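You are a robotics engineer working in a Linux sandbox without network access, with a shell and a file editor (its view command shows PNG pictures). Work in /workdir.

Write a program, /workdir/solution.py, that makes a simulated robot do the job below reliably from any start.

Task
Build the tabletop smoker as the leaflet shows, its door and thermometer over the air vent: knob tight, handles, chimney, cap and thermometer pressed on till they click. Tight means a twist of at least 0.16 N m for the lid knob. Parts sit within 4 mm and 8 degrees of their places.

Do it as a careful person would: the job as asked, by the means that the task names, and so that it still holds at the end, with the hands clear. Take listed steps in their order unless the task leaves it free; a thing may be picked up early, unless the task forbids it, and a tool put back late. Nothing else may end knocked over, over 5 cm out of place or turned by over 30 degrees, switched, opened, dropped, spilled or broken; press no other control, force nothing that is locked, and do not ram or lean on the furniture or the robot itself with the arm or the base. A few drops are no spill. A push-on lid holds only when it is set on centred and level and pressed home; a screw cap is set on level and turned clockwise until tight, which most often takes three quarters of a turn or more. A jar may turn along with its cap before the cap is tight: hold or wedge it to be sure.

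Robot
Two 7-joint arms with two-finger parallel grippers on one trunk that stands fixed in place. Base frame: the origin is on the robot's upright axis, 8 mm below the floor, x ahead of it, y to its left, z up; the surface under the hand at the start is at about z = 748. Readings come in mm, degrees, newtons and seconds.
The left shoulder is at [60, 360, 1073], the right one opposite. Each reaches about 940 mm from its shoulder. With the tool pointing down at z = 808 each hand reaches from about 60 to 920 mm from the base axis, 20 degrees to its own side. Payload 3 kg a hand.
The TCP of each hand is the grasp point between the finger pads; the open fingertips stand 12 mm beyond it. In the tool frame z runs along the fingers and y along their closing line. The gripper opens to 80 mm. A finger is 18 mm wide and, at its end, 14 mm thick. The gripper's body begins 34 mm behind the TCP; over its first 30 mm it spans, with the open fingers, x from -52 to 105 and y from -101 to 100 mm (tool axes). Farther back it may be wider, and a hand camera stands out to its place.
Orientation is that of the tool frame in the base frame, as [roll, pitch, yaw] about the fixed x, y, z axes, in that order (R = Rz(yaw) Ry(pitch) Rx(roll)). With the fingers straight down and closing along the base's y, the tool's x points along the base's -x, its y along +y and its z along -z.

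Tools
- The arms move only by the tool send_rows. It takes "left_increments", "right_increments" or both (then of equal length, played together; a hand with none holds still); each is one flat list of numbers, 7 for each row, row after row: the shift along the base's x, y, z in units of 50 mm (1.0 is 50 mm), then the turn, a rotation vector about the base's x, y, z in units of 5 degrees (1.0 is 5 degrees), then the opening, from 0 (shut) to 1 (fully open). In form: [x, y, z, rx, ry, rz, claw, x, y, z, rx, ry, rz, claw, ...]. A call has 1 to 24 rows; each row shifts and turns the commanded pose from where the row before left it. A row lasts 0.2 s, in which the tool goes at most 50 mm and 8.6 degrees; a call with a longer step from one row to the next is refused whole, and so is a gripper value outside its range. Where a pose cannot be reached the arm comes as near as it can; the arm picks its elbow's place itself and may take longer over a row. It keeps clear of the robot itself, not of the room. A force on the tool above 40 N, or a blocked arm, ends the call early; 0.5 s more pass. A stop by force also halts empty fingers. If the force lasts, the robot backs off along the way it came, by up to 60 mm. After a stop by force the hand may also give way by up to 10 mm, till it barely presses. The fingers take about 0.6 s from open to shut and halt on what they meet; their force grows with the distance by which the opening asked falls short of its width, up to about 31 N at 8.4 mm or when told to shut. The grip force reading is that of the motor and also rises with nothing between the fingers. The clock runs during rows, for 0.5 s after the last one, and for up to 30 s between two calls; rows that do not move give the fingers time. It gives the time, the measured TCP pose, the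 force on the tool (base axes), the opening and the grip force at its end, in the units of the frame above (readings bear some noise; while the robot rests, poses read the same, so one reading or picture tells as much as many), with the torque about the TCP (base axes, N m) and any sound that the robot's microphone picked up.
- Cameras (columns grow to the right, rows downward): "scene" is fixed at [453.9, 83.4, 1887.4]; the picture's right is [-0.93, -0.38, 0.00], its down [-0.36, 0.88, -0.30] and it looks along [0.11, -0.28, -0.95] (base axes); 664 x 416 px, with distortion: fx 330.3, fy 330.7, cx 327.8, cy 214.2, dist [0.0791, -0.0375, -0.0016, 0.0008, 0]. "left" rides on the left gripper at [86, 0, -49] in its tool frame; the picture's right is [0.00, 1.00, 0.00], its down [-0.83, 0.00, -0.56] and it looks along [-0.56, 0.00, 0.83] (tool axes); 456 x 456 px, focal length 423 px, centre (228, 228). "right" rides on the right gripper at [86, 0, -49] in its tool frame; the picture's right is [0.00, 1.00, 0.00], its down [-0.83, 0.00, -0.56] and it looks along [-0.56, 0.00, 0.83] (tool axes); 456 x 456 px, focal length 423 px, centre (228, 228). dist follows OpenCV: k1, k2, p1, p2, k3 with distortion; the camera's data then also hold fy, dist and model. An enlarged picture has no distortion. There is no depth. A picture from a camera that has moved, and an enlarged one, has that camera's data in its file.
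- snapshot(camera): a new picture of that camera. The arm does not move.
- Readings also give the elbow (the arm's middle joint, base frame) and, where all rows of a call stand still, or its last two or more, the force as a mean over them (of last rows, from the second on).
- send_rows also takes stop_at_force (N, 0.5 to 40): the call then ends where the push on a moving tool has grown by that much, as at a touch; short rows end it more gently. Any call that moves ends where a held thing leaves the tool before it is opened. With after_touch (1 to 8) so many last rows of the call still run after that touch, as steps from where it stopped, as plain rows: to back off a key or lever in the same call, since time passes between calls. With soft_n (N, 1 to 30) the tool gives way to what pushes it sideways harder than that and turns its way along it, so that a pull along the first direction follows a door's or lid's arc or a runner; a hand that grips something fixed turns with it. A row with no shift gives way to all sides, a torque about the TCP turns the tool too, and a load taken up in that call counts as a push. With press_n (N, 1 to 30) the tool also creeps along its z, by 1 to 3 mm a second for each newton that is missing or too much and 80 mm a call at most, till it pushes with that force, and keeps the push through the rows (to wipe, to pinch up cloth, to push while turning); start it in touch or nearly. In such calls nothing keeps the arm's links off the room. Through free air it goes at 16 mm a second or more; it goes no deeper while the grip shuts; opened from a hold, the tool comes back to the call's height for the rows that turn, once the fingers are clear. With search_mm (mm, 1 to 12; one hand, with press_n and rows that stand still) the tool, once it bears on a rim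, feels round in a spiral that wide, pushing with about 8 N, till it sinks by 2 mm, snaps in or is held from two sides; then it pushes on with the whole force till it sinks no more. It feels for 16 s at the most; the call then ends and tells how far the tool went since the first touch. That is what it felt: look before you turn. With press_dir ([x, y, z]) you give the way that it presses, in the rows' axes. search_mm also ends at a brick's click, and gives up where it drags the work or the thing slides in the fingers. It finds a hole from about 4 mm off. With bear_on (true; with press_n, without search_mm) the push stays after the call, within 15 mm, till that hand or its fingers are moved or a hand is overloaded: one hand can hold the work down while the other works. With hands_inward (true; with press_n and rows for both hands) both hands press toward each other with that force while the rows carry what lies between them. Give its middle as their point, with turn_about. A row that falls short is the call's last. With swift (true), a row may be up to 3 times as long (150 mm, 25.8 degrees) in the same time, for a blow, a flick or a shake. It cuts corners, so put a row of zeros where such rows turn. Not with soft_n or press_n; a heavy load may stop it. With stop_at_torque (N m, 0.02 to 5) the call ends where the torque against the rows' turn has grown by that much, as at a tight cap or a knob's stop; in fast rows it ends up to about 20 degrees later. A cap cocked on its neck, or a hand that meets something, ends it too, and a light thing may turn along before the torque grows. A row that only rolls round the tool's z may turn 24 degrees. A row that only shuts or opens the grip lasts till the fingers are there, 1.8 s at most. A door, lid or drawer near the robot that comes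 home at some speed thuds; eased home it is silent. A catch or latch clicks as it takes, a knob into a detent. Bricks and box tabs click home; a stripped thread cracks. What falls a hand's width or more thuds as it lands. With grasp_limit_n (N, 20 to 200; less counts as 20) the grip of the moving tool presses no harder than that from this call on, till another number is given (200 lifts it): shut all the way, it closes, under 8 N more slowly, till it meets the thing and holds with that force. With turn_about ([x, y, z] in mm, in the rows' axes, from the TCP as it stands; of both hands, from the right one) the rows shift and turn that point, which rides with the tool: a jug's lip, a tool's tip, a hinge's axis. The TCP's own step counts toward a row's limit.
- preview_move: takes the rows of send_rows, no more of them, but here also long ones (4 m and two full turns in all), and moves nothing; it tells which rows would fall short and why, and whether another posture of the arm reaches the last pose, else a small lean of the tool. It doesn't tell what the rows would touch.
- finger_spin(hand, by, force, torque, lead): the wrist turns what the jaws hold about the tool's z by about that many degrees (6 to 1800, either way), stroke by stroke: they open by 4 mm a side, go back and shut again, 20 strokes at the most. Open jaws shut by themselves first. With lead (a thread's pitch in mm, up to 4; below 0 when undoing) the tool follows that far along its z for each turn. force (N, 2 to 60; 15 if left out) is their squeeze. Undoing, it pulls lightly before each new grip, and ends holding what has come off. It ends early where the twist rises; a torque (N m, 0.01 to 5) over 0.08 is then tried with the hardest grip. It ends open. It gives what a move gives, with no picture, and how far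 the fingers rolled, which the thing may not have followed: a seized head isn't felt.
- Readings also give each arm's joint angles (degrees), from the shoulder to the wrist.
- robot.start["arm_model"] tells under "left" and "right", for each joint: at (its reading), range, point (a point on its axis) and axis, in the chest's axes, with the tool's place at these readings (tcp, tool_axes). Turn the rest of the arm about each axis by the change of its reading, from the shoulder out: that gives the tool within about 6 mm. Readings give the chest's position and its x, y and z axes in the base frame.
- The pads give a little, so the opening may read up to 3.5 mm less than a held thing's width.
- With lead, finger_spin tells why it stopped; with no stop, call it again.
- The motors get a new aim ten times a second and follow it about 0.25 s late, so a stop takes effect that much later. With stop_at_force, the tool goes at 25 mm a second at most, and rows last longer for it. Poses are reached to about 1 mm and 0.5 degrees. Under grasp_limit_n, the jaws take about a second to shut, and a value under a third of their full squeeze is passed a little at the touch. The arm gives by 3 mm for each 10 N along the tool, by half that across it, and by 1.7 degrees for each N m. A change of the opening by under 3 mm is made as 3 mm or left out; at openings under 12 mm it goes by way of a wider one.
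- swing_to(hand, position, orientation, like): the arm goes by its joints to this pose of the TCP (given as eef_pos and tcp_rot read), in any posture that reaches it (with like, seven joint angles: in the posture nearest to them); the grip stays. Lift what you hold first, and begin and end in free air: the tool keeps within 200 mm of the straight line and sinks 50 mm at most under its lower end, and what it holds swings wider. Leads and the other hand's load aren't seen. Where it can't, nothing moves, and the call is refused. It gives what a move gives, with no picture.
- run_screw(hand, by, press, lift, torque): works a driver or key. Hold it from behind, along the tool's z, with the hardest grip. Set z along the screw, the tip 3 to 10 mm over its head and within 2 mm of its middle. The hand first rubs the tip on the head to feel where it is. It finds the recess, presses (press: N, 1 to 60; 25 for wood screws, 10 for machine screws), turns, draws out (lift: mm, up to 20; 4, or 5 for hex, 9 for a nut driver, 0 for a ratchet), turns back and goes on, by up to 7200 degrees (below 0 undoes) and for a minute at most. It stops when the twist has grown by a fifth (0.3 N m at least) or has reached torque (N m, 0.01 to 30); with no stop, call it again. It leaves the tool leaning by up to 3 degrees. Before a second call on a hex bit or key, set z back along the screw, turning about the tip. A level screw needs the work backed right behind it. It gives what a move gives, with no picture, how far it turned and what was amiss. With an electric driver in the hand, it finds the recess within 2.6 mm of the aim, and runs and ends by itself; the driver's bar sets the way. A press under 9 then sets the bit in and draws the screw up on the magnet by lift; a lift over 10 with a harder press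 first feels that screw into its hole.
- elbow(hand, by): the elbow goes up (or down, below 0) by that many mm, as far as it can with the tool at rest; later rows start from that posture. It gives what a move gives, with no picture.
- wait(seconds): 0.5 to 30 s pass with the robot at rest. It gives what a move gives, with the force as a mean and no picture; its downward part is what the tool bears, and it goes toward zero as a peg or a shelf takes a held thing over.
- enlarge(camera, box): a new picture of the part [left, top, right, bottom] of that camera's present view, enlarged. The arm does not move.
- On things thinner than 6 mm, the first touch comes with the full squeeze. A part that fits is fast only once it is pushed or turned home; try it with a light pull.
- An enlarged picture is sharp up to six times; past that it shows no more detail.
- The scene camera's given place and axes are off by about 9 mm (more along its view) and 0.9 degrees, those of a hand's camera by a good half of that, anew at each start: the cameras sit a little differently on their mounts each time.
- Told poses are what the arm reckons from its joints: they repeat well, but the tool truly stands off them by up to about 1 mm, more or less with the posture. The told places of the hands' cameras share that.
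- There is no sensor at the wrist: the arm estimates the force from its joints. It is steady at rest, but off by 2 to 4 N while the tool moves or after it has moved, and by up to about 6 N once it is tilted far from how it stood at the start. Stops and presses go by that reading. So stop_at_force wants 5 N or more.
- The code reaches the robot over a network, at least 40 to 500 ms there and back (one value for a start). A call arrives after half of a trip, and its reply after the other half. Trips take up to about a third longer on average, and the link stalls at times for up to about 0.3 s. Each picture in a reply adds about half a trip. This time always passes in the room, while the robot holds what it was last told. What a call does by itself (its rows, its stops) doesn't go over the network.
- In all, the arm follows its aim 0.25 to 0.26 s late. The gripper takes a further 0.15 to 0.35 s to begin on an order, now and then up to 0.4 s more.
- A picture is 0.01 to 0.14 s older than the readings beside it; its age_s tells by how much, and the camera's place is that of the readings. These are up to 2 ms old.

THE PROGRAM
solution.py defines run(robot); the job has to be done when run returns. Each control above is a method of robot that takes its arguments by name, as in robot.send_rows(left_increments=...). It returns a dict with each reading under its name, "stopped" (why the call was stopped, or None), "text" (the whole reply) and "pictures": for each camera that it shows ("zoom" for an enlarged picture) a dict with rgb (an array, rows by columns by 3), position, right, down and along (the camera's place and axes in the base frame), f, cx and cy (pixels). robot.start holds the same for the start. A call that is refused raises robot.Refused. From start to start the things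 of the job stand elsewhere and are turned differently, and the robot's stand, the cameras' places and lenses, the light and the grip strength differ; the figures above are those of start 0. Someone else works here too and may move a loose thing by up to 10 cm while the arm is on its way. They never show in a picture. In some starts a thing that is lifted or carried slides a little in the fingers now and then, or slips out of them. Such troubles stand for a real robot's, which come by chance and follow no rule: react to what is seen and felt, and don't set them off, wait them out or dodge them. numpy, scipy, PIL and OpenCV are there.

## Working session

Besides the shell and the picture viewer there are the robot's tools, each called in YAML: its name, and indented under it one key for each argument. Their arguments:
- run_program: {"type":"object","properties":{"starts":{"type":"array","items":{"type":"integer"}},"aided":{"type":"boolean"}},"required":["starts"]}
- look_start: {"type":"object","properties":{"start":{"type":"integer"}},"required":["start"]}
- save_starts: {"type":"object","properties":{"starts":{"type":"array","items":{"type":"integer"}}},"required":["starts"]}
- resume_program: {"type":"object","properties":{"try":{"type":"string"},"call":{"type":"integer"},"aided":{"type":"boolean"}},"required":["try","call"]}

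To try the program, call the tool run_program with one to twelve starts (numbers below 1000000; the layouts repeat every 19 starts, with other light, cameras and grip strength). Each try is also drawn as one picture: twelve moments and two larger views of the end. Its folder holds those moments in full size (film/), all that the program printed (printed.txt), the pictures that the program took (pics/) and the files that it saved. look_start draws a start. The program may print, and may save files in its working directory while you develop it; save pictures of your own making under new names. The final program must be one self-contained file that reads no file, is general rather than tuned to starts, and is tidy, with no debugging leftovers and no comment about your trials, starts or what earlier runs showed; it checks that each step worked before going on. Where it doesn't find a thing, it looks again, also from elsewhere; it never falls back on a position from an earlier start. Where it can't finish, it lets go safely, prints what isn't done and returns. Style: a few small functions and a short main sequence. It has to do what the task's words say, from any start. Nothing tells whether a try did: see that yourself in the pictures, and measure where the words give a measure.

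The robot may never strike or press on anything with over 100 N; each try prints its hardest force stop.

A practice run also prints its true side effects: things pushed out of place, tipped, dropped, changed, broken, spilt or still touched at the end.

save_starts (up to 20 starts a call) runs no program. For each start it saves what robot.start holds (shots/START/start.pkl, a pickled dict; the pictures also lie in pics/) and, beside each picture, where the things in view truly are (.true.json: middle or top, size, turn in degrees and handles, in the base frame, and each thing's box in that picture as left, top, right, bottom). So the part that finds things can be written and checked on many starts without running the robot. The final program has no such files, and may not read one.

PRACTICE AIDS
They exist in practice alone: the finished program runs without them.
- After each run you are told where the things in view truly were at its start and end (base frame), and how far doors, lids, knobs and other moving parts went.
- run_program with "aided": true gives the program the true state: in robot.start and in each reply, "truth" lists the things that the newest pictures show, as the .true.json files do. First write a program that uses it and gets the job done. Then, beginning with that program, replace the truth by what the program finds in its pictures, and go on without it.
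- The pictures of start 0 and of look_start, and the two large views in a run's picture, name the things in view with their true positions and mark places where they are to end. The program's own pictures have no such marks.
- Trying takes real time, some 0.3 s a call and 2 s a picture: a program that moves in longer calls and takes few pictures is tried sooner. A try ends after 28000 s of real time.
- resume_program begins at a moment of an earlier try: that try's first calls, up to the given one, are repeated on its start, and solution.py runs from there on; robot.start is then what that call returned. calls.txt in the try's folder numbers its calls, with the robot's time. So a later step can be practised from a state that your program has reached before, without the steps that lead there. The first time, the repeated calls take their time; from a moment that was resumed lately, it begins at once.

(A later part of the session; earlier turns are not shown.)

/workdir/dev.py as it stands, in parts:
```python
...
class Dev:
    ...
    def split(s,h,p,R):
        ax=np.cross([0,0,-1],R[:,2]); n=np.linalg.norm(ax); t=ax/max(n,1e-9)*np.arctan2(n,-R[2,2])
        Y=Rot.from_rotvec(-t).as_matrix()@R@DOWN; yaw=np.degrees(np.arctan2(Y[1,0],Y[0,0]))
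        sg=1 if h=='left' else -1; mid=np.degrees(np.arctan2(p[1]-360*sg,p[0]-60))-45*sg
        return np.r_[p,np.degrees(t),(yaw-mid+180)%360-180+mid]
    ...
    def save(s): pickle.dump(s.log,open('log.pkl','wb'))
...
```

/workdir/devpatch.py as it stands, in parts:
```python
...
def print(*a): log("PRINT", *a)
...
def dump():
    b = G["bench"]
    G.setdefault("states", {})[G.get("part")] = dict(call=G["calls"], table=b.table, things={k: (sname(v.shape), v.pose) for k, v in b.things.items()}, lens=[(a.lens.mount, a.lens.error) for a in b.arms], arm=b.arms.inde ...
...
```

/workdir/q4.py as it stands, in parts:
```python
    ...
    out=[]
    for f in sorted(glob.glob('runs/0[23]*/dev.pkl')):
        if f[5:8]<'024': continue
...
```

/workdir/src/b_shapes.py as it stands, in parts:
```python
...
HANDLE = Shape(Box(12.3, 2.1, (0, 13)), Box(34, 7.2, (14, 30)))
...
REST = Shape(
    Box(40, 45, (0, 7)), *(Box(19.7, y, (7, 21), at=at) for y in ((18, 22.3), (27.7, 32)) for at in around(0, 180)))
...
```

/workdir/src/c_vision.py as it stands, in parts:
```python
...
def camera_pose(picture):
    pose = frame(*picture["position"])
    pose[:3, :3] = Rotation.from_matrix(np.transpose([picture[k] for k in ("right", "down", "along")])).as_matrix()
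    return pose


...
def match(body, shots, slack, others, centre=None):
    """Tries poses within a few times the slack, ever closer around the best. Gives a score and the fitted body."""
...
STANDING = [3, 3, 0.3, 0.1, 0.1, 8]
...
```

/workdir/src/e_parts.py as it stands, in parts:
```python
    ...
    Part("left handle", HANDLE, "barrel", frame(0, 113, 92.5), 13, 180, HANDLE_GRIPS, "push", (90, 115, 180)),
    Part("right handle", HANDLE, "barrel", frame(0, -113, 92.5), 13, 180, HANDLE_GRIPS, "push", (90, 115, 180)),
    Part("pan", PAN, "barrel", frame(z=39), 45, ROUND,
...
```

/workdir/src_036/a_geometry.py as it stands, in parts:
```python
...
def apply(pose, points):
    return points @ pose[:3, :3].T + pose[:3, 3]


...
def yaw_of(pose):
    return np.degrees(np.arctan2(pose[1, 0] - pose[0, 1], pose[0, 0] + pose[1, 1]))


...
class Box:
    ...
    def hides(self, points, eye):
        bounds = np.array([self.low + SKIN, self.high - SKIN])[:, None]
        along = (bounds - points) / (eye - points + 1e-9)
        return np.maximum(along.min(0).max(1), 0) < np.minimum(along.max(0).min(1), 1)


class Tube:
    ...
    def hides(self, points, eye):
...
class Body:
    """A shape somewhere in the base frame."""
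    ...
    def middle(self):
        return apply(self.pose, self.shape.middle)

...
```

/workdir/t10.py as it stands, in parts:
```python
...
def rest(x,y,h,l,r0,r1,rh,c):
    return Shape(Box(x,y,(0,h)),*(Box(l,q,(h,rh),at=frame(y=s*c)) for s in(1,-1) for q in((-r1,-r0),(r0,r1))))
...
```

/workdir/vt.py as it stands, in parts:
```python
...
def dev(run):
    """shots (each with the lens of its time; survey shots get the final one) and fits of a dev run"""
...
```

View /workdir/pics/a.png

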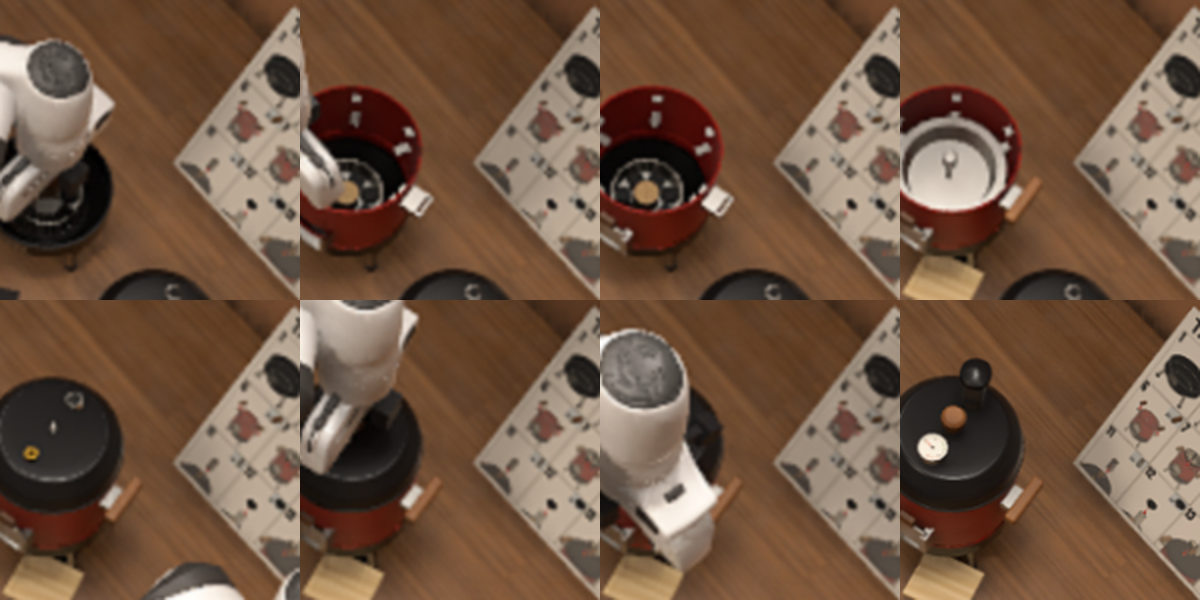

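```bash
cd /workdir && python3 - <<'E'
from PIL import Image
o=Image.new('RGB',(1200,600))
F=[f'/workdir/runs/037_start211/pics/{n}.png' for n in '352_zoom 359_right 378_right 380_zoom 382_zoom 406_right'.split()]
import glob
G=sorted(glob.glob('/workdir/runs/037_start210/pics/3[4-9]*.png')); print([g[-13:-4] for g in G])
for i,f in enumerate(F+G[2:4]): o.paste(Image.open(f).rotate(180).resize((300,300),Image.LANCZOS),(300*(i%4),300*(i//4)))
o.save('/workdir/pics/a.png')
E
sed -n 358,384p runs/037_start211/calls.txt | tr '\n' ';' | sed 's/ s send_rows//g'; grep -a "thud" runs/0{25,26,29,30,31,32,33,35}*/out.txt | grep -a EVENT | cut -c6-130 | head -20; grep -a -h "side effects\|slots" runs/*/printed.txt | head -3
```

```text
['359_right', '/363_zoom', '368_right', '384_right', '387_right', '390_right', '394_right', '397_right']
358 691.1;359 692.4 s wait;360 692.6 s snapshot;361 697.5;362 698.7 s wait;363 698.9 s enlarge;364 703.3;365 706.4;366 707.3;367 708.2;368 709.3;369 710.5 s wait;370 710.7 s snapshot;371 712.1;372 713.1;373 714.0;374 716.3;375 717.3;376 718.2;377 719.1;378 720.9;379 722.8;380 728.4;381 731.9;382 736.3;383 737.2;384 738.1;029_start1015/out.txt:787|381 EVENT travel/move/follow heard: thud stopped in row 12 (right hand): the held thing left the to
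029_start2027/out.txt:564|259 EVENT travel/move/follow heard: thud stopped in row 7 (left hand): the held thing left the tool
029_start2027/out.txt:1229|565 EVENT travel/move/follow heard: thud stopped in row 9 (left hand): the held thing left the too
029_start32/out.txt:1011|517 EVENT let_go/jaws/stay heard: thud
030_start39/out.txt:658|334 EVENT travel/move/follow heard: thud
035_start149/out.txt:1566|801 EVENT let_go/jaws/stay heard: thud
```

View /workdir/pics/a.png

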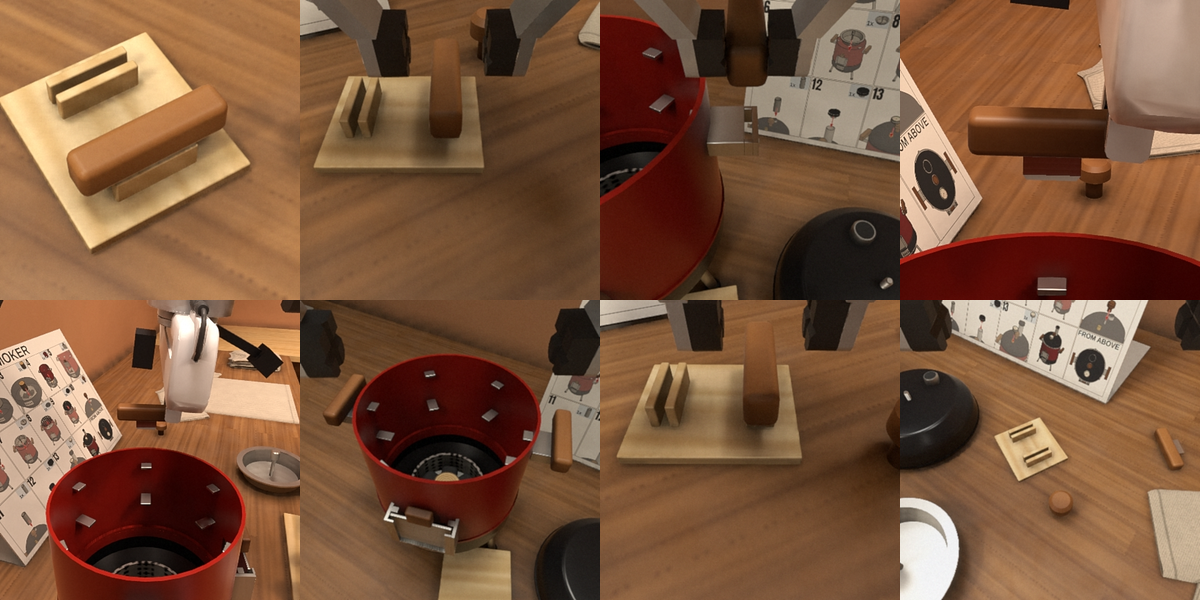

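```bash
cd /workdir; export OMP_NUM_THREADS=1 OPENBLAS_NUM_THREADS=1; cat > q9.py <<'E'
from rv import *
out=[]
for f in sorted(glob.glob('runs/0[23]*/dev.pkl')):
    if f[5:8] not in('025','026','029','030','031','032','033'): continue
    S,D=dev(f[5:-8]); F=[x for x in D['fits'] if x['part']=='right handle' and x['shape']=='HANDLE' and x['who']=='locate' and len(x['shots'])==2]
    if not F or 'rest' not in D['shots'][F[0]['shots'][0]]['things']: continue
    F=F[0]; i,j=F['shots']; H=Body(HANDLE,F['pose']); m,rest=match(Body(REST,D['shots'][i]['things']['rest'][1]),[S[i],S[j]],STANDING,[H])
    rel=inv(rest.pose)@H.pose; e=Rotation.from_matrix(rel[:3,:3]).as_euler('xyz',degrees=True)
    L=[]
    for k in range(j+4,len(D['shots'])):
        p=D['shots'][k]; c=apply(inv(camera_pose(p)),rest.middle); u=c[:2]/c[2]*p['f']+[p['cx'],p['cy']]
        if c[2]>0 and (u>25).all() and (u<430).all() and not any(o.hides(rest.middle[None]+[0,0,15],np.array(p['position']))[0] for n,o in S[k].things.items() if n!='rest'): L.append((c[2],k))
    L=[S[k] for _,k in sorted(L)[:3]]; d=None
    if L:
        o=[x for n,x in L[0].things.items() if n!='rest']; m2,r2=match(rest,L,STANDING,o); q=inv(rest.pose)@r2.pose; d=np.r_[q[:2,3],yaw_of(q),m2*10].round(1)
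    out.append((f[5:-8].replace('_start',':'),np.r_[rel[:2,3],e].round(1),d))
pickle.dump(out,open('rest.pkl','wb'))
for n,a,d in sorted(out,key=lambda x:x[1][2]*np.sign(x[1][1])): print(n,a,d)
E
python3 q9.py 2>&1 | sed 's/  */ /g' | head -c 4500
```

```text
031:100 [ -1.8 -24.4 6.7 1.7 1.2] [ 0.4 1.3 -0. 3.8]
033:132 [ 0.5 -22.3 6.6 -0. 0.1] [ 1.5 -0.7 -0.9 4.2]
033:116 [ -0.4 -22.2 6.5 1.2 0.8] [-0.9 4.1 0.8 3.8]
032:115 [ 0.1 -22.8 6.3 -0. 0.2] [-2. 1.8 0.4 4.4]
030:39 [ 0. -22.5 6.2 -0.2 -0.1] [-1.7 -1.1 -1.4 4.4]
030:43 [ 0.5 -22.3 6.1 0. 0.9] [-1.6 1.5 1.5 3.5]
029:1015 [ 0.4 -22.5 5.5 0.6 0.7] [-0.4 2.7 0.8 4.5]
029:33 [ 0.1 -22.5 5.5 -0. 0.6] [-2.1 5. 0.8 4.4]
032:113 [ -0.2 -22. 5.4 1.3 1.1] [-0.3 2.5 0.8 4.2]
025:34 [ -0. -23. 5.3 -0.4 -0.2] [ 0.5 1.5 -0.9 4.5]
026:21 [ -0.1 -22.5 5.3 0.5 0. ] [-0.1 4. 0.1 4.1]
032:108 [ -0.4 -23.4 5.3 -0.2 -0.2] [1.2 2.9 0. 3.5]
032:110 [ 0.1 -23. 5.1 0.1 0.1] [ 2. 0.8 -0. 3.8]
032:109 [ 0.5 -22.9 4.5 -0.2 0. ] [ 0. 1.3 -0.2 4.4]
030:38 [ -0.1 -23.3 4.3 0.6 0.2] [0.5 0.8 0.4 4.6]
026:25 [ 0.2 -23.2 3.9 0.8 1. ] [-1.1 -1. 0.2 4.1]
025:30 [ 0.7 -22.6 3.6 -0.8 -0.1] [0.4 2.3 0. 3.8]
032:114 [ -0. -23.4 3.6 -0.2 -0.4] [0.9 2.8 0.2 4.1]
026:28 [ 0.3 -24.1 3. -0.2 0. ] [0.2 1.1 0.1 3.6]
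031:105 [ 0.2 -23. 3. 0.7 0.4] [-0.2 0.1 -0. 4.2]
031:104 [ 0.1 -24.4 2.5 0.2 0. ] [-0. 0.1 -0.7 3.7]
032:111 [ 0.3 -23.7 2.3 1.2 0.3] [ 0.5 0.5 -0.2 3.6]
033:120 [ 0.8 -24.5 2.3 -0.1 0.9] [-0.7 1.7 0.4 4.2]
030:1018 [ -0. -23.8 2.1 -1. 0.3] [ 0.3 0.4 -0.2 4.7]
033:129 [ 0.1 -23.5 2. -1.1 -0.3] [-0.3 -0.1 0.1 3.9]
026:42 [ 0.2 -24.5 1.8 -0.1 0.1] [ 0.2 -0.2 0.1 4.3]
025:24 [ 0.7 -24.5 1.6 -0.4 1.2] [-0.3 0.5 0.3 4.1]
031:102 [ 0.2 -24.8 1.6 0.2 -0.3] [ 0.5 -0.9 0. 4.1]
032:112 [ 0.3 -24.4 1.6 0.3 1.1] [-0. -0. 0.1 4. ]
026:26 [ -0.7 -25. 1.5 1. 0.4] [0.1 0.7 0.1 4.3]
025:35 [ 0.5 -24.4 1.3 0.7 0.2] [-0.4 0.8 0.8 2.8]
033:125 [ 0.9 -24.6 0.9 -0.4 0.6] [-0.6 -1.1 0. 3. ]
025:36 [ 0. -24.2 0.8 -0.2 1.2] [ 0.6 0.8 -0.2 4.2]
025:29 [ 0.4 -24.2 0.6 1.5 1. ] [ 0.9 -0.8 0.2 4.6]
029:1007 [ -0.2 -25. 0.6 0.7 0.1] [ 0.6 -0.5 0. 3.9]
030:40 [ -0.2 -25.5 0.5 0.2 0.3] [ 0.2 -0. -0. 4.4]
031:107 [ 0.6 -25.3 0.5 -0.3 -0.5] [ 0.1 -1. 0.1 4.1]
026:37 [ -0.1 -25.6 0.3 0.1 -0.1] [-1.1 -2.1 0.1 4.4]
029:2027 [ 0.4 -25. 0.2 -0.1 -0.2] [0.1 0.4 0. 4.1]
031:103 [ 0.8 -23.9 0.2 -0.3 1.8] [-0.1 1.5 0.2 4.3]
025:22 [ -0.7 -25.8 -0. 0.7 0.3] [ 0.4 -0.9 0.6 4.3]
026:31 [ 0.6 -25.4 -0.2 -0.3 -0.1] [1.3 2.7 0.2 3.9]
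030:2033 [ 0.9 -25.3 -0.2 -0.3 0. ] [0.2 0.5 0.5 3.8]
030:45 [ -0.2 -24.9 -0.2 0.4 -0.1] [0.2 0.3 0.1 4.5]
026:32 [ 0.1 -25.3 -0.3 0.2 0.1] [0.2 0.5 0.1 4.3]
033:117 [ 1.2 -25. -0.3 -0.6 -0.4] [ 0.1 -0.1 -0.2 3.8]
030:32 [ 0.9 -25.2 -0.5 -0.2 -0.1] [ 0.1 -0.1 0.2 4.4]
029:32 [ 0.6 -25.5 -0.6 -0. 0. ] [ 0.3 0.4 -0.1 4.4]
031:101 [ 0.6 -25.4 -1.1 0.6 0.6] [-0.9 0.4 0.5 3.7]
033:118 [ 0.5 -25.2 -1.3 -0.3 -0. ] [-0. 0.5 -0.1 3.6]
029:27 [ -0.3 -26. -2.2 1.1 1. ] [-0.2 -0.4 0.4 4.1]
031:106 [ -0.3 -27.1 -4.8 -0.3 -0.1] [ 1.2 -1. -0.2 3.7]
```

```bash
cd /workdir && cat src/g_steps.py
```

```text
# ---------------------------------------------------------------- bringing a part to its seat

NUDGES = [np.eye(4)] + [about(at, frame(radius)) for radius in (1.3, 2.6) for at in around(0, 120, 240, 60, 180, 300)]


def feel(arm, goal, pace=2.5):
    """Goes toward the goal till the hand meets something. Gives the way that is left."""
    left = np.inf
    while True:
        stopped = arm.follow(goal, pace=pace, stop_at_force=6)
        before, left = left, norm(goal[:3, 3] - arm.pose[:3, 3])
        if not stopped or left < 4 or left > before - 1.5:
            return left


def reach(arm, goal):
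    """Goes to a goal that should be free."""
    if feel(arm, goal, pace=4.5) > 4:
        raise Trouble(f"something is in the way of the {arm.name} hand")
    arm.aim(goal)


def descend(bench, pose, *held, load=None):
    """Travels over the loose things and feels its way down between them."""
    bench.arm.travel(raised(pose, max(0, bench.table + TALLEST + 20 - pose[2, 3])), bench.skyline(*held), load)
    reach(bench.arm, pose)


def is_holding(grasp):
    return grasp.arm.opening == 0 and abs(grasp.arm.width - grasp.grip.width) < min(4, 0.75 * grasp.grip.width)


def let_go(arm, opening):
    if arm.push > 6:
        arm.stay(4, press_n=2, press_dir=DOWNWARD)
    arm.jaws(opening)
    arm.move(arm.pose @ BACK, pace=8)


def take(bench, part, grasp):
    arm, body = grasp.arm, bench.things[part.name]
    side_view = bench.inspect(part.name, heading(body.pose @ grasp.hold) - 60 * arm.side)
    arm.opening = grasp.grip.opening
    descend(bench, body.pose @ grasp.hold @ BACK)
    bench.locate(part.name, [side_view, arm.shoot()], LEANING if part.shape.radius < 50 else STANDING)
    arm.aim(body.pose @ grasp.hold @ BACK)
    reach(arm, body.pose @ grasp.hold)
    arm.jaws(0)
    if not is_holding(grasp):
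        raise Trouble(f"the fingers did not close on the {part.name}")
    shift = bench.way_out(body)
    bench.put(part.name, shift @ body.pose)
    arm.move(raised(shift @ arm.pose, 5), raised(shift @ arm.pose, 35), pace=7)


def line_up(bench, part, grasp, host_view):
    """Finds, with both hands' cameras, how the part lies between the pads and where its host is."""
    arm, watcher = grasp.arm, bench.partner(grasp.arm)
    body, host, own = bench.things[part.name], bench.things[part.host], arm.shoot()
    body.pose = arm.pose @ inv(grasp.hold)
    across, anchor = watcher.shoot(body), watcher.shoot(host)
    for shot in (across, anchor):
        shot.blockers += arm.bodies(arm.pose, arm.width)[:2]
    if host_view:
        fit(host, [host_view, own], STANDING, bench.others(part.host))
    else:
        bench.locate(part.host, [own, anchor], PUSHED)
    if bench.is_gone(part.host, [anchor]):
        raise Trouble(f"the {part.host} is not where it was expected", part.host)
    seen = match(host, [anchor], SHIFTED, bench.others(part.host))[1]
    across.told = frame(*host.middle - seen.middle) @ across.told
    body.pose = match(body, [own, across], HELD, bench.others(part.name), arm.pose @ frame(z=3))[1].pose
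    grasp.hold = inv(body.pose) @ arm.pose


def insert(bench, part, grasp, host_view):
    def over(height, nudge=np.eye(4)):
        return nudge @ raised(bench.things[part.host].pose @ grasp.goal @ grasp.hold, height)

    arm = grasp.arm
    arm.travel(over(part.headroom), bench.skyline(part.name), Body(part.shape, inv(grasp.hold)))
    bench.put(part.name, arm.pose @ inv(grasp.hold))
    bench.point(bench.partner(arm), part.name, heading(arm.pose) + 90, 400, 30, period=180)
    for count, nudge in enumerate(NUDGES):
        if count in (0, 1, 7):
            reach(arm, over(part.headroom))
            line_up(bench, part, grasp, None if count else host_view)  # a miss may have pushed the host
            arm.aim(over(part.headroom))
        reach(arm, over(part.depth + 5, nudge))
        feel(arm, over(-2, nudge))
        height = arm.pose[2, 3] - over(0)[2, 3]
        if height < (3 if part.fastening == "loose" else max(part.depth / 2, part.depth - 10)):
            return bench.put(part.name, bench.things[part.host].pose @ grasp.goal)
    raise Trouble(f"the {part.name} does not go into its seat")


def set_down(bench, part, grasp, pose):
    bench.partner(grasp.arm).park(bench.skyline())
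    descend(bench, raised(pose @ grasp.hold, 50), part.name, load=Body(part.shape, inv(grasp.hold)))
    feel(grasp.arm, raised(pose @ grasp.hold, -2))
    bench.put(part.name, pose)


@contextlib.contextmanager
def holding(bench, part, grasp):
    """Has the part in the hand for a while; after a trouble it is set back where it was."""
    origin = None
    try:
        take(bench, part, grasp)
        origin = bench.things[part.name].pose
        yield
    except Trouble:
        bench.failures.append(grasp.arm.pose)
        if origin is not None and is_holding(grasp):
            set_down(bench, part, grasp, origin)
        raise
    finally:
        let_go(grasp.arm, np.clip(grasp.arm.width + 4, grasp.grip.release, 80))
        bench.partner(grasp.arm).park(bench.skyline())


def bring(bench, part):
    """Sets the part into its seat."""
    grasp = choose_grasp(bench, part)
    bench.use(grasp.arm)
    host_view = grasp.seated and bench.face(part.host)
    with holding(bench, part, grasp):
        if grasp.seated:
            insert(bench, part, grasp, host_view)
        else:
            set_down(bench, part, grasp, bench.things[part.host].pose @ grasp.goal)
        if grasp.final and part.fastening == "press":
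            press(bench, (12, 18, 24, 24), CLICKING.index(part) + 1)
    if not grasp.final:
        raise Trouble(f"the {part.name} had to be set down for another grasp")
    bench.put(part.name, bench.seat(part))


# ---------------------------------------------------------------- fastening

def press(bench, forces, clicks):
    """Presses down ever harder till so many parts have clicked."""
    for force in forces:
        if bench.clicks < clicks:
            bench.arm.stay(8, press_n=force, press_dir=DOWNWARD)


def push_on(bench, part, clicks):
    """Presses on the middle of the part's top with shut fingers, or with their lower edge if they lean."""
    body, others, top = Body(part.shape, bench.seat(part)), bench.others(part.name), part.shape.bounds.high[2]
    poses = [body.pose @ tool_pose([0, 0, top + 3], yaw, tilt) @ frame(x=-7.5 * np.sign(tilt), z=-12)
             for yaw in range(0, 360, 90) for tilt in range(-24, 25, 6)]
    options = [(arm.strain(raised(pose, 30)) + lean(pose) / 3 + 5 * (arm is not bench.arm) + bench.distrust(pose),
                (arm, pose)) for arm in bench.arms for pose in poses]
    choice = cheapest(options, lambda option: risk(*option, 0, 0, body, others))[1]
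    if choice is not None:
        arm, pose = choice
        bench.use(arm)
        arm.opening = 0
        descend(bench, raised(pose, 30))
        feel(arm, raised(pose, -4), pace=1.5)
        press(bench, (12, 18, 24, 30, 30, 30), clicks)
        let_go(arm, 0)
        bench.failures += [pose] * (bench.clicks < clicks)


def click_home(bench, part):
    """Makes sure that this part has clicked, and that none before it has popped out."""
    clicks = CLICKING.index(part) + 1
    for other in reversed(CLICKING[:clicks]):
        if bench.clicks < clicks and (other is part or bench.heard("pop")):
            push_on(bench, other, clicks)
    if bench.clicks < clicks:
        if part.shape is CHIMNEY:  # its ends look alike, but only one of them clicks
            bench.put(part.name, bench.seat(part) @ about(frame(*CHIMNEY.middle), frame(roll=180)))
        raise Trouble(f"the {part.name} did not click")


def widest_stroke(bench):
    """The arm that can turn the knob farthest in one grip, and its poses from first to last."""
    head, options = apply(bench.things["lid"].pose, np.array([0, 0, 84])), []
    for arm, tilt in itertools.product(bench.arms, (0, 3, 6, 10)):
        middle = arm.bearing(head) - 45 * arm.side
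        poses = [tool_pose(head, middle + spin, tilt) for spin in range(140, -141, -20)]
        for fine, run in itertools.groupby(poses, lambda pose: arm.strain(pose) < np.inf):
            run = list(run)
            options.append((fine * len(run) / (3 + tilt), (arm, run)))
    return ranked(options)[0][1]


@contextlib.contextmanager
def hand_at(bench, arm, pose, opening):
    """Has the open hand around a fitted part for a while."""
    bench.use(arm)
    arm.opening = opening
    arm.travel(pose @ BACK, bench.skyline())
    try:
        reach(arm, pose)
        yield
    finally:
        let_go(arm, opening)


def close_on(arm, width):
    arm.jaws(0)
    if abs(arm.width - width) > 4:
        raise Trouble("the fingers did not close on what they are to turn")


def turn_knob(arm, poses):
    """One stroke, bearing down so that the lid stays. Gives its angle and whether the knob stopped it."""
    bear = dict(press_n=20, press_dir=DOWNWARD, bear_on=True)
    here, first = arm.polar(arm.pose), arm.polar(raised(poses[0], 6))  # over the lid's collars
    over = np.r_[first[:3], here[3], first[4:]]
    arm.move(arm.from_polar(over), pace=5)
    arm.jaws(50)
    arm.move(*arm.leg(over, first))
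    arm.aim(poses[0])
    close_on(arm, 30)
    arm.stay(4, **bear)
    steps = np.tile([1] * 23 + [-1], 5)  # a call ends with the twist taken off, as the next one counts from there
    steps = steps[:np.argmax(steps.cumsum() > 7 * len(poses) - 7)]
    stopped = arm.send(np.outer(steps, [0, 0, 0, 0, 0, -20 / 7]), stop_at_torque=0.35, **bear)
    arm.stay(4, press_n=2, press_dir=DOWNWARD)
    arm.jaws(37)
    return first[3] - arm.spin(arm.pose), "torque" in (stopped or "")


def tighten(bench):
    """Turns the knob till it holds against fresh grips, the more of them the sooner it stops."""
    bench.face("lid")
    (arm, poses), turned, stops = widest_stroke(bench), 0, 0
    with hand_at(bench, arm, poses[0], 50):
        while stops < (3 if turned > 3 * 360 else 5):
            if turned > 8 * 360:
                raise Trouble("the knob does not get tight")
            angle, held = turn_knob(arm, poses)
            turned, stops = turned + angle, held * (1 + stops * (angle < 25))


def turn_in_place(bench, name, grasped, lift, angle):
    """Turns a thing about its axis, by a part of the grasped shape that is fast on it."""
    def arc(way):
        return [about(bench.things[name].pose, frame(z=lift, yaw=yaw)) @ way.tool for yaw in np.linspace(0, angle, 12)]

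    options = [(way.effort, (way, arm, grip)) for part in PARTS if part.shape is grasped
               for (arm, grip, *_), ways in ways_to_hold(bench, part, bench.seat(part), seated=True).items()
               for way in ways]
    choice = cheapest(options, lambda option: option[0].risk() + max(map(option[1].strain, arc(option[0]))))[1]
    if choice is not None:
        way, arm, grip = choice
        with hand_at(bench, arm, way.tool, grip.release):
            close_on(arm, grip.width)
            arm.move(*arc(way), raised(arc(way)[-1], -lift), pace=1)
        bench.put(name, bench.things[name].pose @ frame(yaw=angle))


def square(bench, name, grasped, lift):
    """Makes sure that a thing's front is over the vent; it may have turned along with the knob."""
    for tolerance in (2.5, 2.5, 3, 4, 5):
        bench.face(name, spun=True)
        off = wrap(yaw_of(bench.things["bowl"].pose) - yaw_of(bench.things[name].pose))
        if abs(off) < tolerance:
            return
        turn_in_place(bench, name, grasped, lift, np.clip(off, -90, 90))
    raise Trouble(f"the {name}'s front does not stay over the vent")


# ---------------------------------------------------------------- the job

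def check_seat(bench, part):
    shots, body = [bench.face(part.name, spun=part.shape is LID), bench.arm.shoot()], bench.things[part.name]
    upright = frame(*body.pose[:3, 3], yaw=yaw_of(body.pose))
    bench.locate(part.host, shots[1:], PUSHED)
    bench.locate(part.name, shots[:1], COCKED)
    if not bench.is_seated(part):
        raise Trouble(f"the {part.name} does not sit right")
    bench.put(part.name, upright)


def fit_part(bench, part):
    if not bench.is_seated(part):
        bring(bench, part)
    bench.carriers[part.name] = part.host
    if part in CLICKING:
        click_home(bench, part)
    elif part.fastening == "screw":
        tighten(bench)
        square(bench, "barrel", HANDLE, lift=0)
        square(bench, "lid", KNOB, lift=3)
    else:
        check_seat(bench, part)


def install(bench, part):
    """Fits a part; after a trouble it looks around and tries again."""
    doubtful, bench.failures = {part.host, part.name} & bench.lost, []
    for _ in range(9):
        try:
            for name in doubtful:
                bench.review(name)
            return fit_part(bench, part)
        except Trouble as trouble:
            print(f"{part.name}: {trouble}")
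            doubtful = {trouble.about or part.name}
    raise Trouble(f"the {part.name} could not be fitted")


def run(robot):
    bench, to_do = Bench(robot), list(PARTS)
    try:
        bench.survey()
        while to_do:
            install(bench, to_do[0])
            to_do.pop(0)
        print("The smoker is built.")
    except (Trouble, robot.Refused) as trouble:
        print(f"Stopped: {trouble}. Not done: {', '.join(part.name for part in to_do)}.")
    for arm in (bench.partner(bench.arm), bench.arm):
        with contextlib.suppress(Trouble, robot.Refused):
            arm.park(bench.skyline())
```

```bash
cd /workdir && cat src/e_parts.py && cat q9.py && cat mk.py
```

```text
# ---------------------------------------------------------------- the leaflet

@dataclass(eq=False)
class Grip:
    """Where the middle of the pads goes on a part; they close along that frame's y."""
    at: np.ndarray
    width: float
    opening: float  # to take it
    release: float  # to let go of it
    cost: float = 0
    firm: bool = True  # enough to seat the part


@dataclass(eq=False)
class Part:
    name: str
    shape: Shape
    host: str  # the part that takes it
    seat: np.ndarray  # its place in the host's frame
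    depth: float  # of its way in, from the seat's mouth
    symmetry: int  # the turn after which it is the same again
    grips: list
    fastening: str = "loose"
    tumbles: tuple = ()  # the tilts at which a small part comes to rest after a fall

    @property
    def headroom(self):
        """The height over its seat at which it is clear of its host."""
        return SHAPES[self.host].bounds.high[2] - self.seat[2, 3] + 12

    def stances(self, step, propped=False):
        """The poses in which it can rest, freely or propped up, turned by so many degrees from one to the next."""
        depth, width, _ = self.shape.bounds.high
        for tilt in range(10, min(180, max(self.tumbles) + 30), 20) if propped else self.tumbles or (0,):
            pose = frame(roll=tilt) @ frame(yaw=90 * (width > 2 * depth)) @ frame(*-self.shape.middle)
            pose = raised(pose, -apply(pose, self.shape.wire)[:, 2].min())
            yield from around(*range(0, 360 if tilt % 180 else self.symmetry, step)) @ pose


ROUND = 15


def centre_grips(z, width, cost=0):
    return [Grip(frame(x, 0, z), width, width + 16, width + 12, cost + 4 * abs(x)) for x in (0, 4)]


DOOR_GRIPS = [Grip(frame(x, 0, z), 24, 38, 32, cost) for x, z, cost in ((-8, 63, 0), (-8, 66, 3), (-10.5, 61, 20))]
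DOOR_GRIPS += [Grip(frame(x, 0, z), 60, 68, 68, cost=90 - z, firm=False) for x in (-6, -8.5) for z in (42, 22, 3)]
HANDLE_GRIPS = [Grip(frame(x, 0, z), 16, 28, 20, cost) for x, z, cost in ((27, 27, 0), (31, 26, 1), (30, 29.5, 4))]
HANDLE_GRIPS += [Grip(frame(0, *at, yaw=90), 69, 80, 77, cost=25)
                 for at in ((0, 25), (3, 22), (6, 22), (7, 27), (0, 16))]
HANDLE_GRIPS += [Grip(frame(x, 6, 22, roll=90), 16, 32, 28, cost=abs(x)) for x in (-34, -25, 25, 34)]
HANDLE_GRIPS += [Grip(frame(30, 0, 16), 16, 32, 28, cost=25, firm=False)]
HANDLE_GRIPS += [Grip(frame(x, y, 22, roll=90), 16, 25, 25, cost=abs(x) + 3 * y, firm=False)
                 for x in (-37, -24, 24, 37) for y in (9, 12, 14)]
KNOB_GRIPS = centre_grips(25, 30) + centre_grips(20, 30, cost=20)
KNOB_GRIPS += [Grip(frame(x, 0, 28), 30, 46, 42, cost=6 * x, firm=False) for x in (10, 12.5, 15)]
CHIMNEY_GRIPS = centre_grips(49, 27.5) + [Grip(frame(z=30, roll=90), 60, 78, 74)]
CHIMNEY_GRIPS += [Grip(frame(x, 0, 11), 27.5, 44, 40, firm=False) for x in (0, 4)]
PARTS = [
    Part("basket", BASKET, "bowl", frame(z=40), 8, ROUND, [Grip(frame(0, 48.5, 36), 3, 22, 18)]),
    Part("chunk", CHUNK, "basket", frame(z=3), 20, ROUND,
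         [Grip(frame(z=32), 36.5, 52, 44), Grip(frame(z=18, roll=90), 36, 52, 48)], tumbles=(0, 90)),
    Part("barrel", BARREL, "bowl", frame(z=88), 12, 360,
         [Grip(at @ frame(0, 88.5, 123), 3, 20, 18) for at in around(*range(0, 360, 10))]),
    Part("door", DOOR, "barrel", frame(-97, 0, 24), 47, 180, DOOR_GRIPS, tumbles=(90,)),
    Part("left handle", HANDLE, "barrel", frame(0, 113, 92.5), 13, 180, HANDLE_GRIPS, "push", (90, 115, 180)),
    Part("right handle", HANDLE, "barrel", frame(0, -113, 92.5), 13, 180, HANDLE_GRIPS, "push", (90, 115, 180)),
    Part("pan", PAN, "barrel", frame(z=39), 45, ROUND,
         [Grip(frame(z=z), 18, 36, 30, cost) for z, cost in ((61, 0), (65, 5))]),
    Part("grate", GRATE, "barrel", frame(z=112), 20, 180,
         [Grip(frame(z=18, yaw=90), 4, 22, 18), Grip(frame(z=19), 34, 48, 44, cost=6)]),
    Part("lid", LID, "barrel", frame(z=124), 8, 360,
         [Grip(at @ frame(z=70), 6, 22, 18) for at in around(*range(0, 180, 15))]),
    Part("knob", KNOB, "lid", frame(z=56), 14, ROUND, KNOB_GRIPS, "screw", (0, 71, 100, 180)),
    Part("chimney", CHIMNEY, "lid", frame(45, 0, 56), 12, ROUND, CHIMNEY_GRIPS, "press", (0, 90)),
    Part("cap", CAP, "chimney", frame(z=50), 10, ROUND, centre_grips(18, 38) + centre_grips(12, 38, cost=20),
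         "press", (0, 51, 90, 153)),
    Part("thermometer", THERMOMETER, "lid", frame(-46, 0, 28), 40, ROUND,
         centre_grips(48, 36) + centre_grips(38.5, 36, cost=20) + [Grip(frame(z=14), 3.6, 22, 18, cost=20)],
         "press", (68, 90, 180))]

# What there is to find at first: the shape, the turns to try for one that isn't round, and what it holds.
LAYOUT = {
    "barrel": (BARREL, None, {}), "bowl": (BOWL, None, {}), "lid": (LID, None, {}),
    "pan": (PAN, [0], {}), "grate": (GRATE, None, {}), "basket": (BASKET, [0], {}),
    "stand": (STAND, range(-56, 57, 8), {"thermometer": (0, 105, 10), "chimney": (0, 45, 10),
                                         "cap": (0, -12, 10), "door": (0, -88, 10)}),
    "rest": (REST, range(-90, 90, 15), {"left handle": (0, 25, 7), "right handle": (0, -25, 7)}),
    "chunk": (CHUNK, [0], {}), "knob": (KNOB, [0], {})}
SHAPES = {"bowl": BOWL} | {part.name: part.shape for part in PARTS}
CLICKING = [part for part in PARTS if part.fastening in ("push", "press")]
from rv import *
out=[]
for f in sorted(glob.glob('runs/0[23]*/dev.pkl')):
    if f[5:8] not in('025','026','029','030','031','032','033'): continue
    S,D=dev(f[5:-8]); F=[x for x in D['fits'] if x['part']=='right handle' and x['shape']=='HANDLE' and x['who']=='locate' and len(x['shots'])==2]
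    if not F or 'rest' not in D['shots'][F[0]['shots'][0]]['things']: continue
    F=F[0]; i,j=F['shots']; H=Body(HANDLE,F['pose']); m,rest=match(Body(REST,D['shots'][i]['things']['rest'][1]),[S[i],S[j]],STANDING,[H])
    rel=inv(rest.pose)@H.pose; e=Rotation.from_matrix(rel[:3,:3]).as_euler('xyz',degrees=True)
    L=[]
    for k in range(j+4,len(D['shots'])):
        p=D['shots'][k]; c=apply(inv(camera_pose(p)),rest.middle); u=c[:2]/c[2]*p['f']+[p['cx'],p['cy']]
        if c[2]>0 and (u>25).all() and (u<430).all() and not any(o.hides(rest.middle[None]+[0,0,15],np.array(p['position']))[0] for n,o in S[k].things.items() if n!='rest'): L.append((c[2],k))
    L=[S[k] for _,k in sorted(L)[:3]]; d=None
    if L:
        o=[x for n,x in L[0].things.items() if n!='rest']; m2,r2=match(rest,L,STANDING,o); q=inv(rest.pose)@r2.pose; d=np.r_[q[:2,3],yaw_of(q),m2*10].round(1)
    out.append((f[5:-8].replace('_start',':'),np.r_[rel[:2,3],e].round(1),d))
pickle.dump(out,open('rest.pkl','wb'))
for n,a,d in sorted(out,key=lambda x:x[1][2]*np.sign(x[1][1])): print(n,a,d)
"""mk.py [final] [last=PART] [from=RUN:PART]  -> solution.py"""
import glob,sys,pickle,numpy as np
A=dict((a.split('=')+[1])[:2] for a in sys.argv[1:])
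s=''.join(open(f).read() for f in sorted(glob.glob('/workdir/src/*.py')))
if 'final' not in A:
    st=None
    if 'from' in A:
        r,p=A['from'].split(':'); st=pickle.load(open(f'runs/{r}/dev.pkl','rb'))['states'][p]; print('resume at call',st['call'])
        st=dict(st,part=p,table=float(st['table']),things={k:(n,P.tolist()) for k,(n,P) in st['things'].items()},lens=[(m.tolist(),e.tolist()) for m,e in st['lens']])
    s+=f"\nSTATE={st!r}\nLAST={A.get('last')!r}\n"+open('devpatch.py').read()+(open(A['extra']).read() if 'extra' in A else '')
compile(s,'solution.py','exec'); open('/workdir/solution.py','w').write(s); print(len(s.split('\n')),'lines')
```

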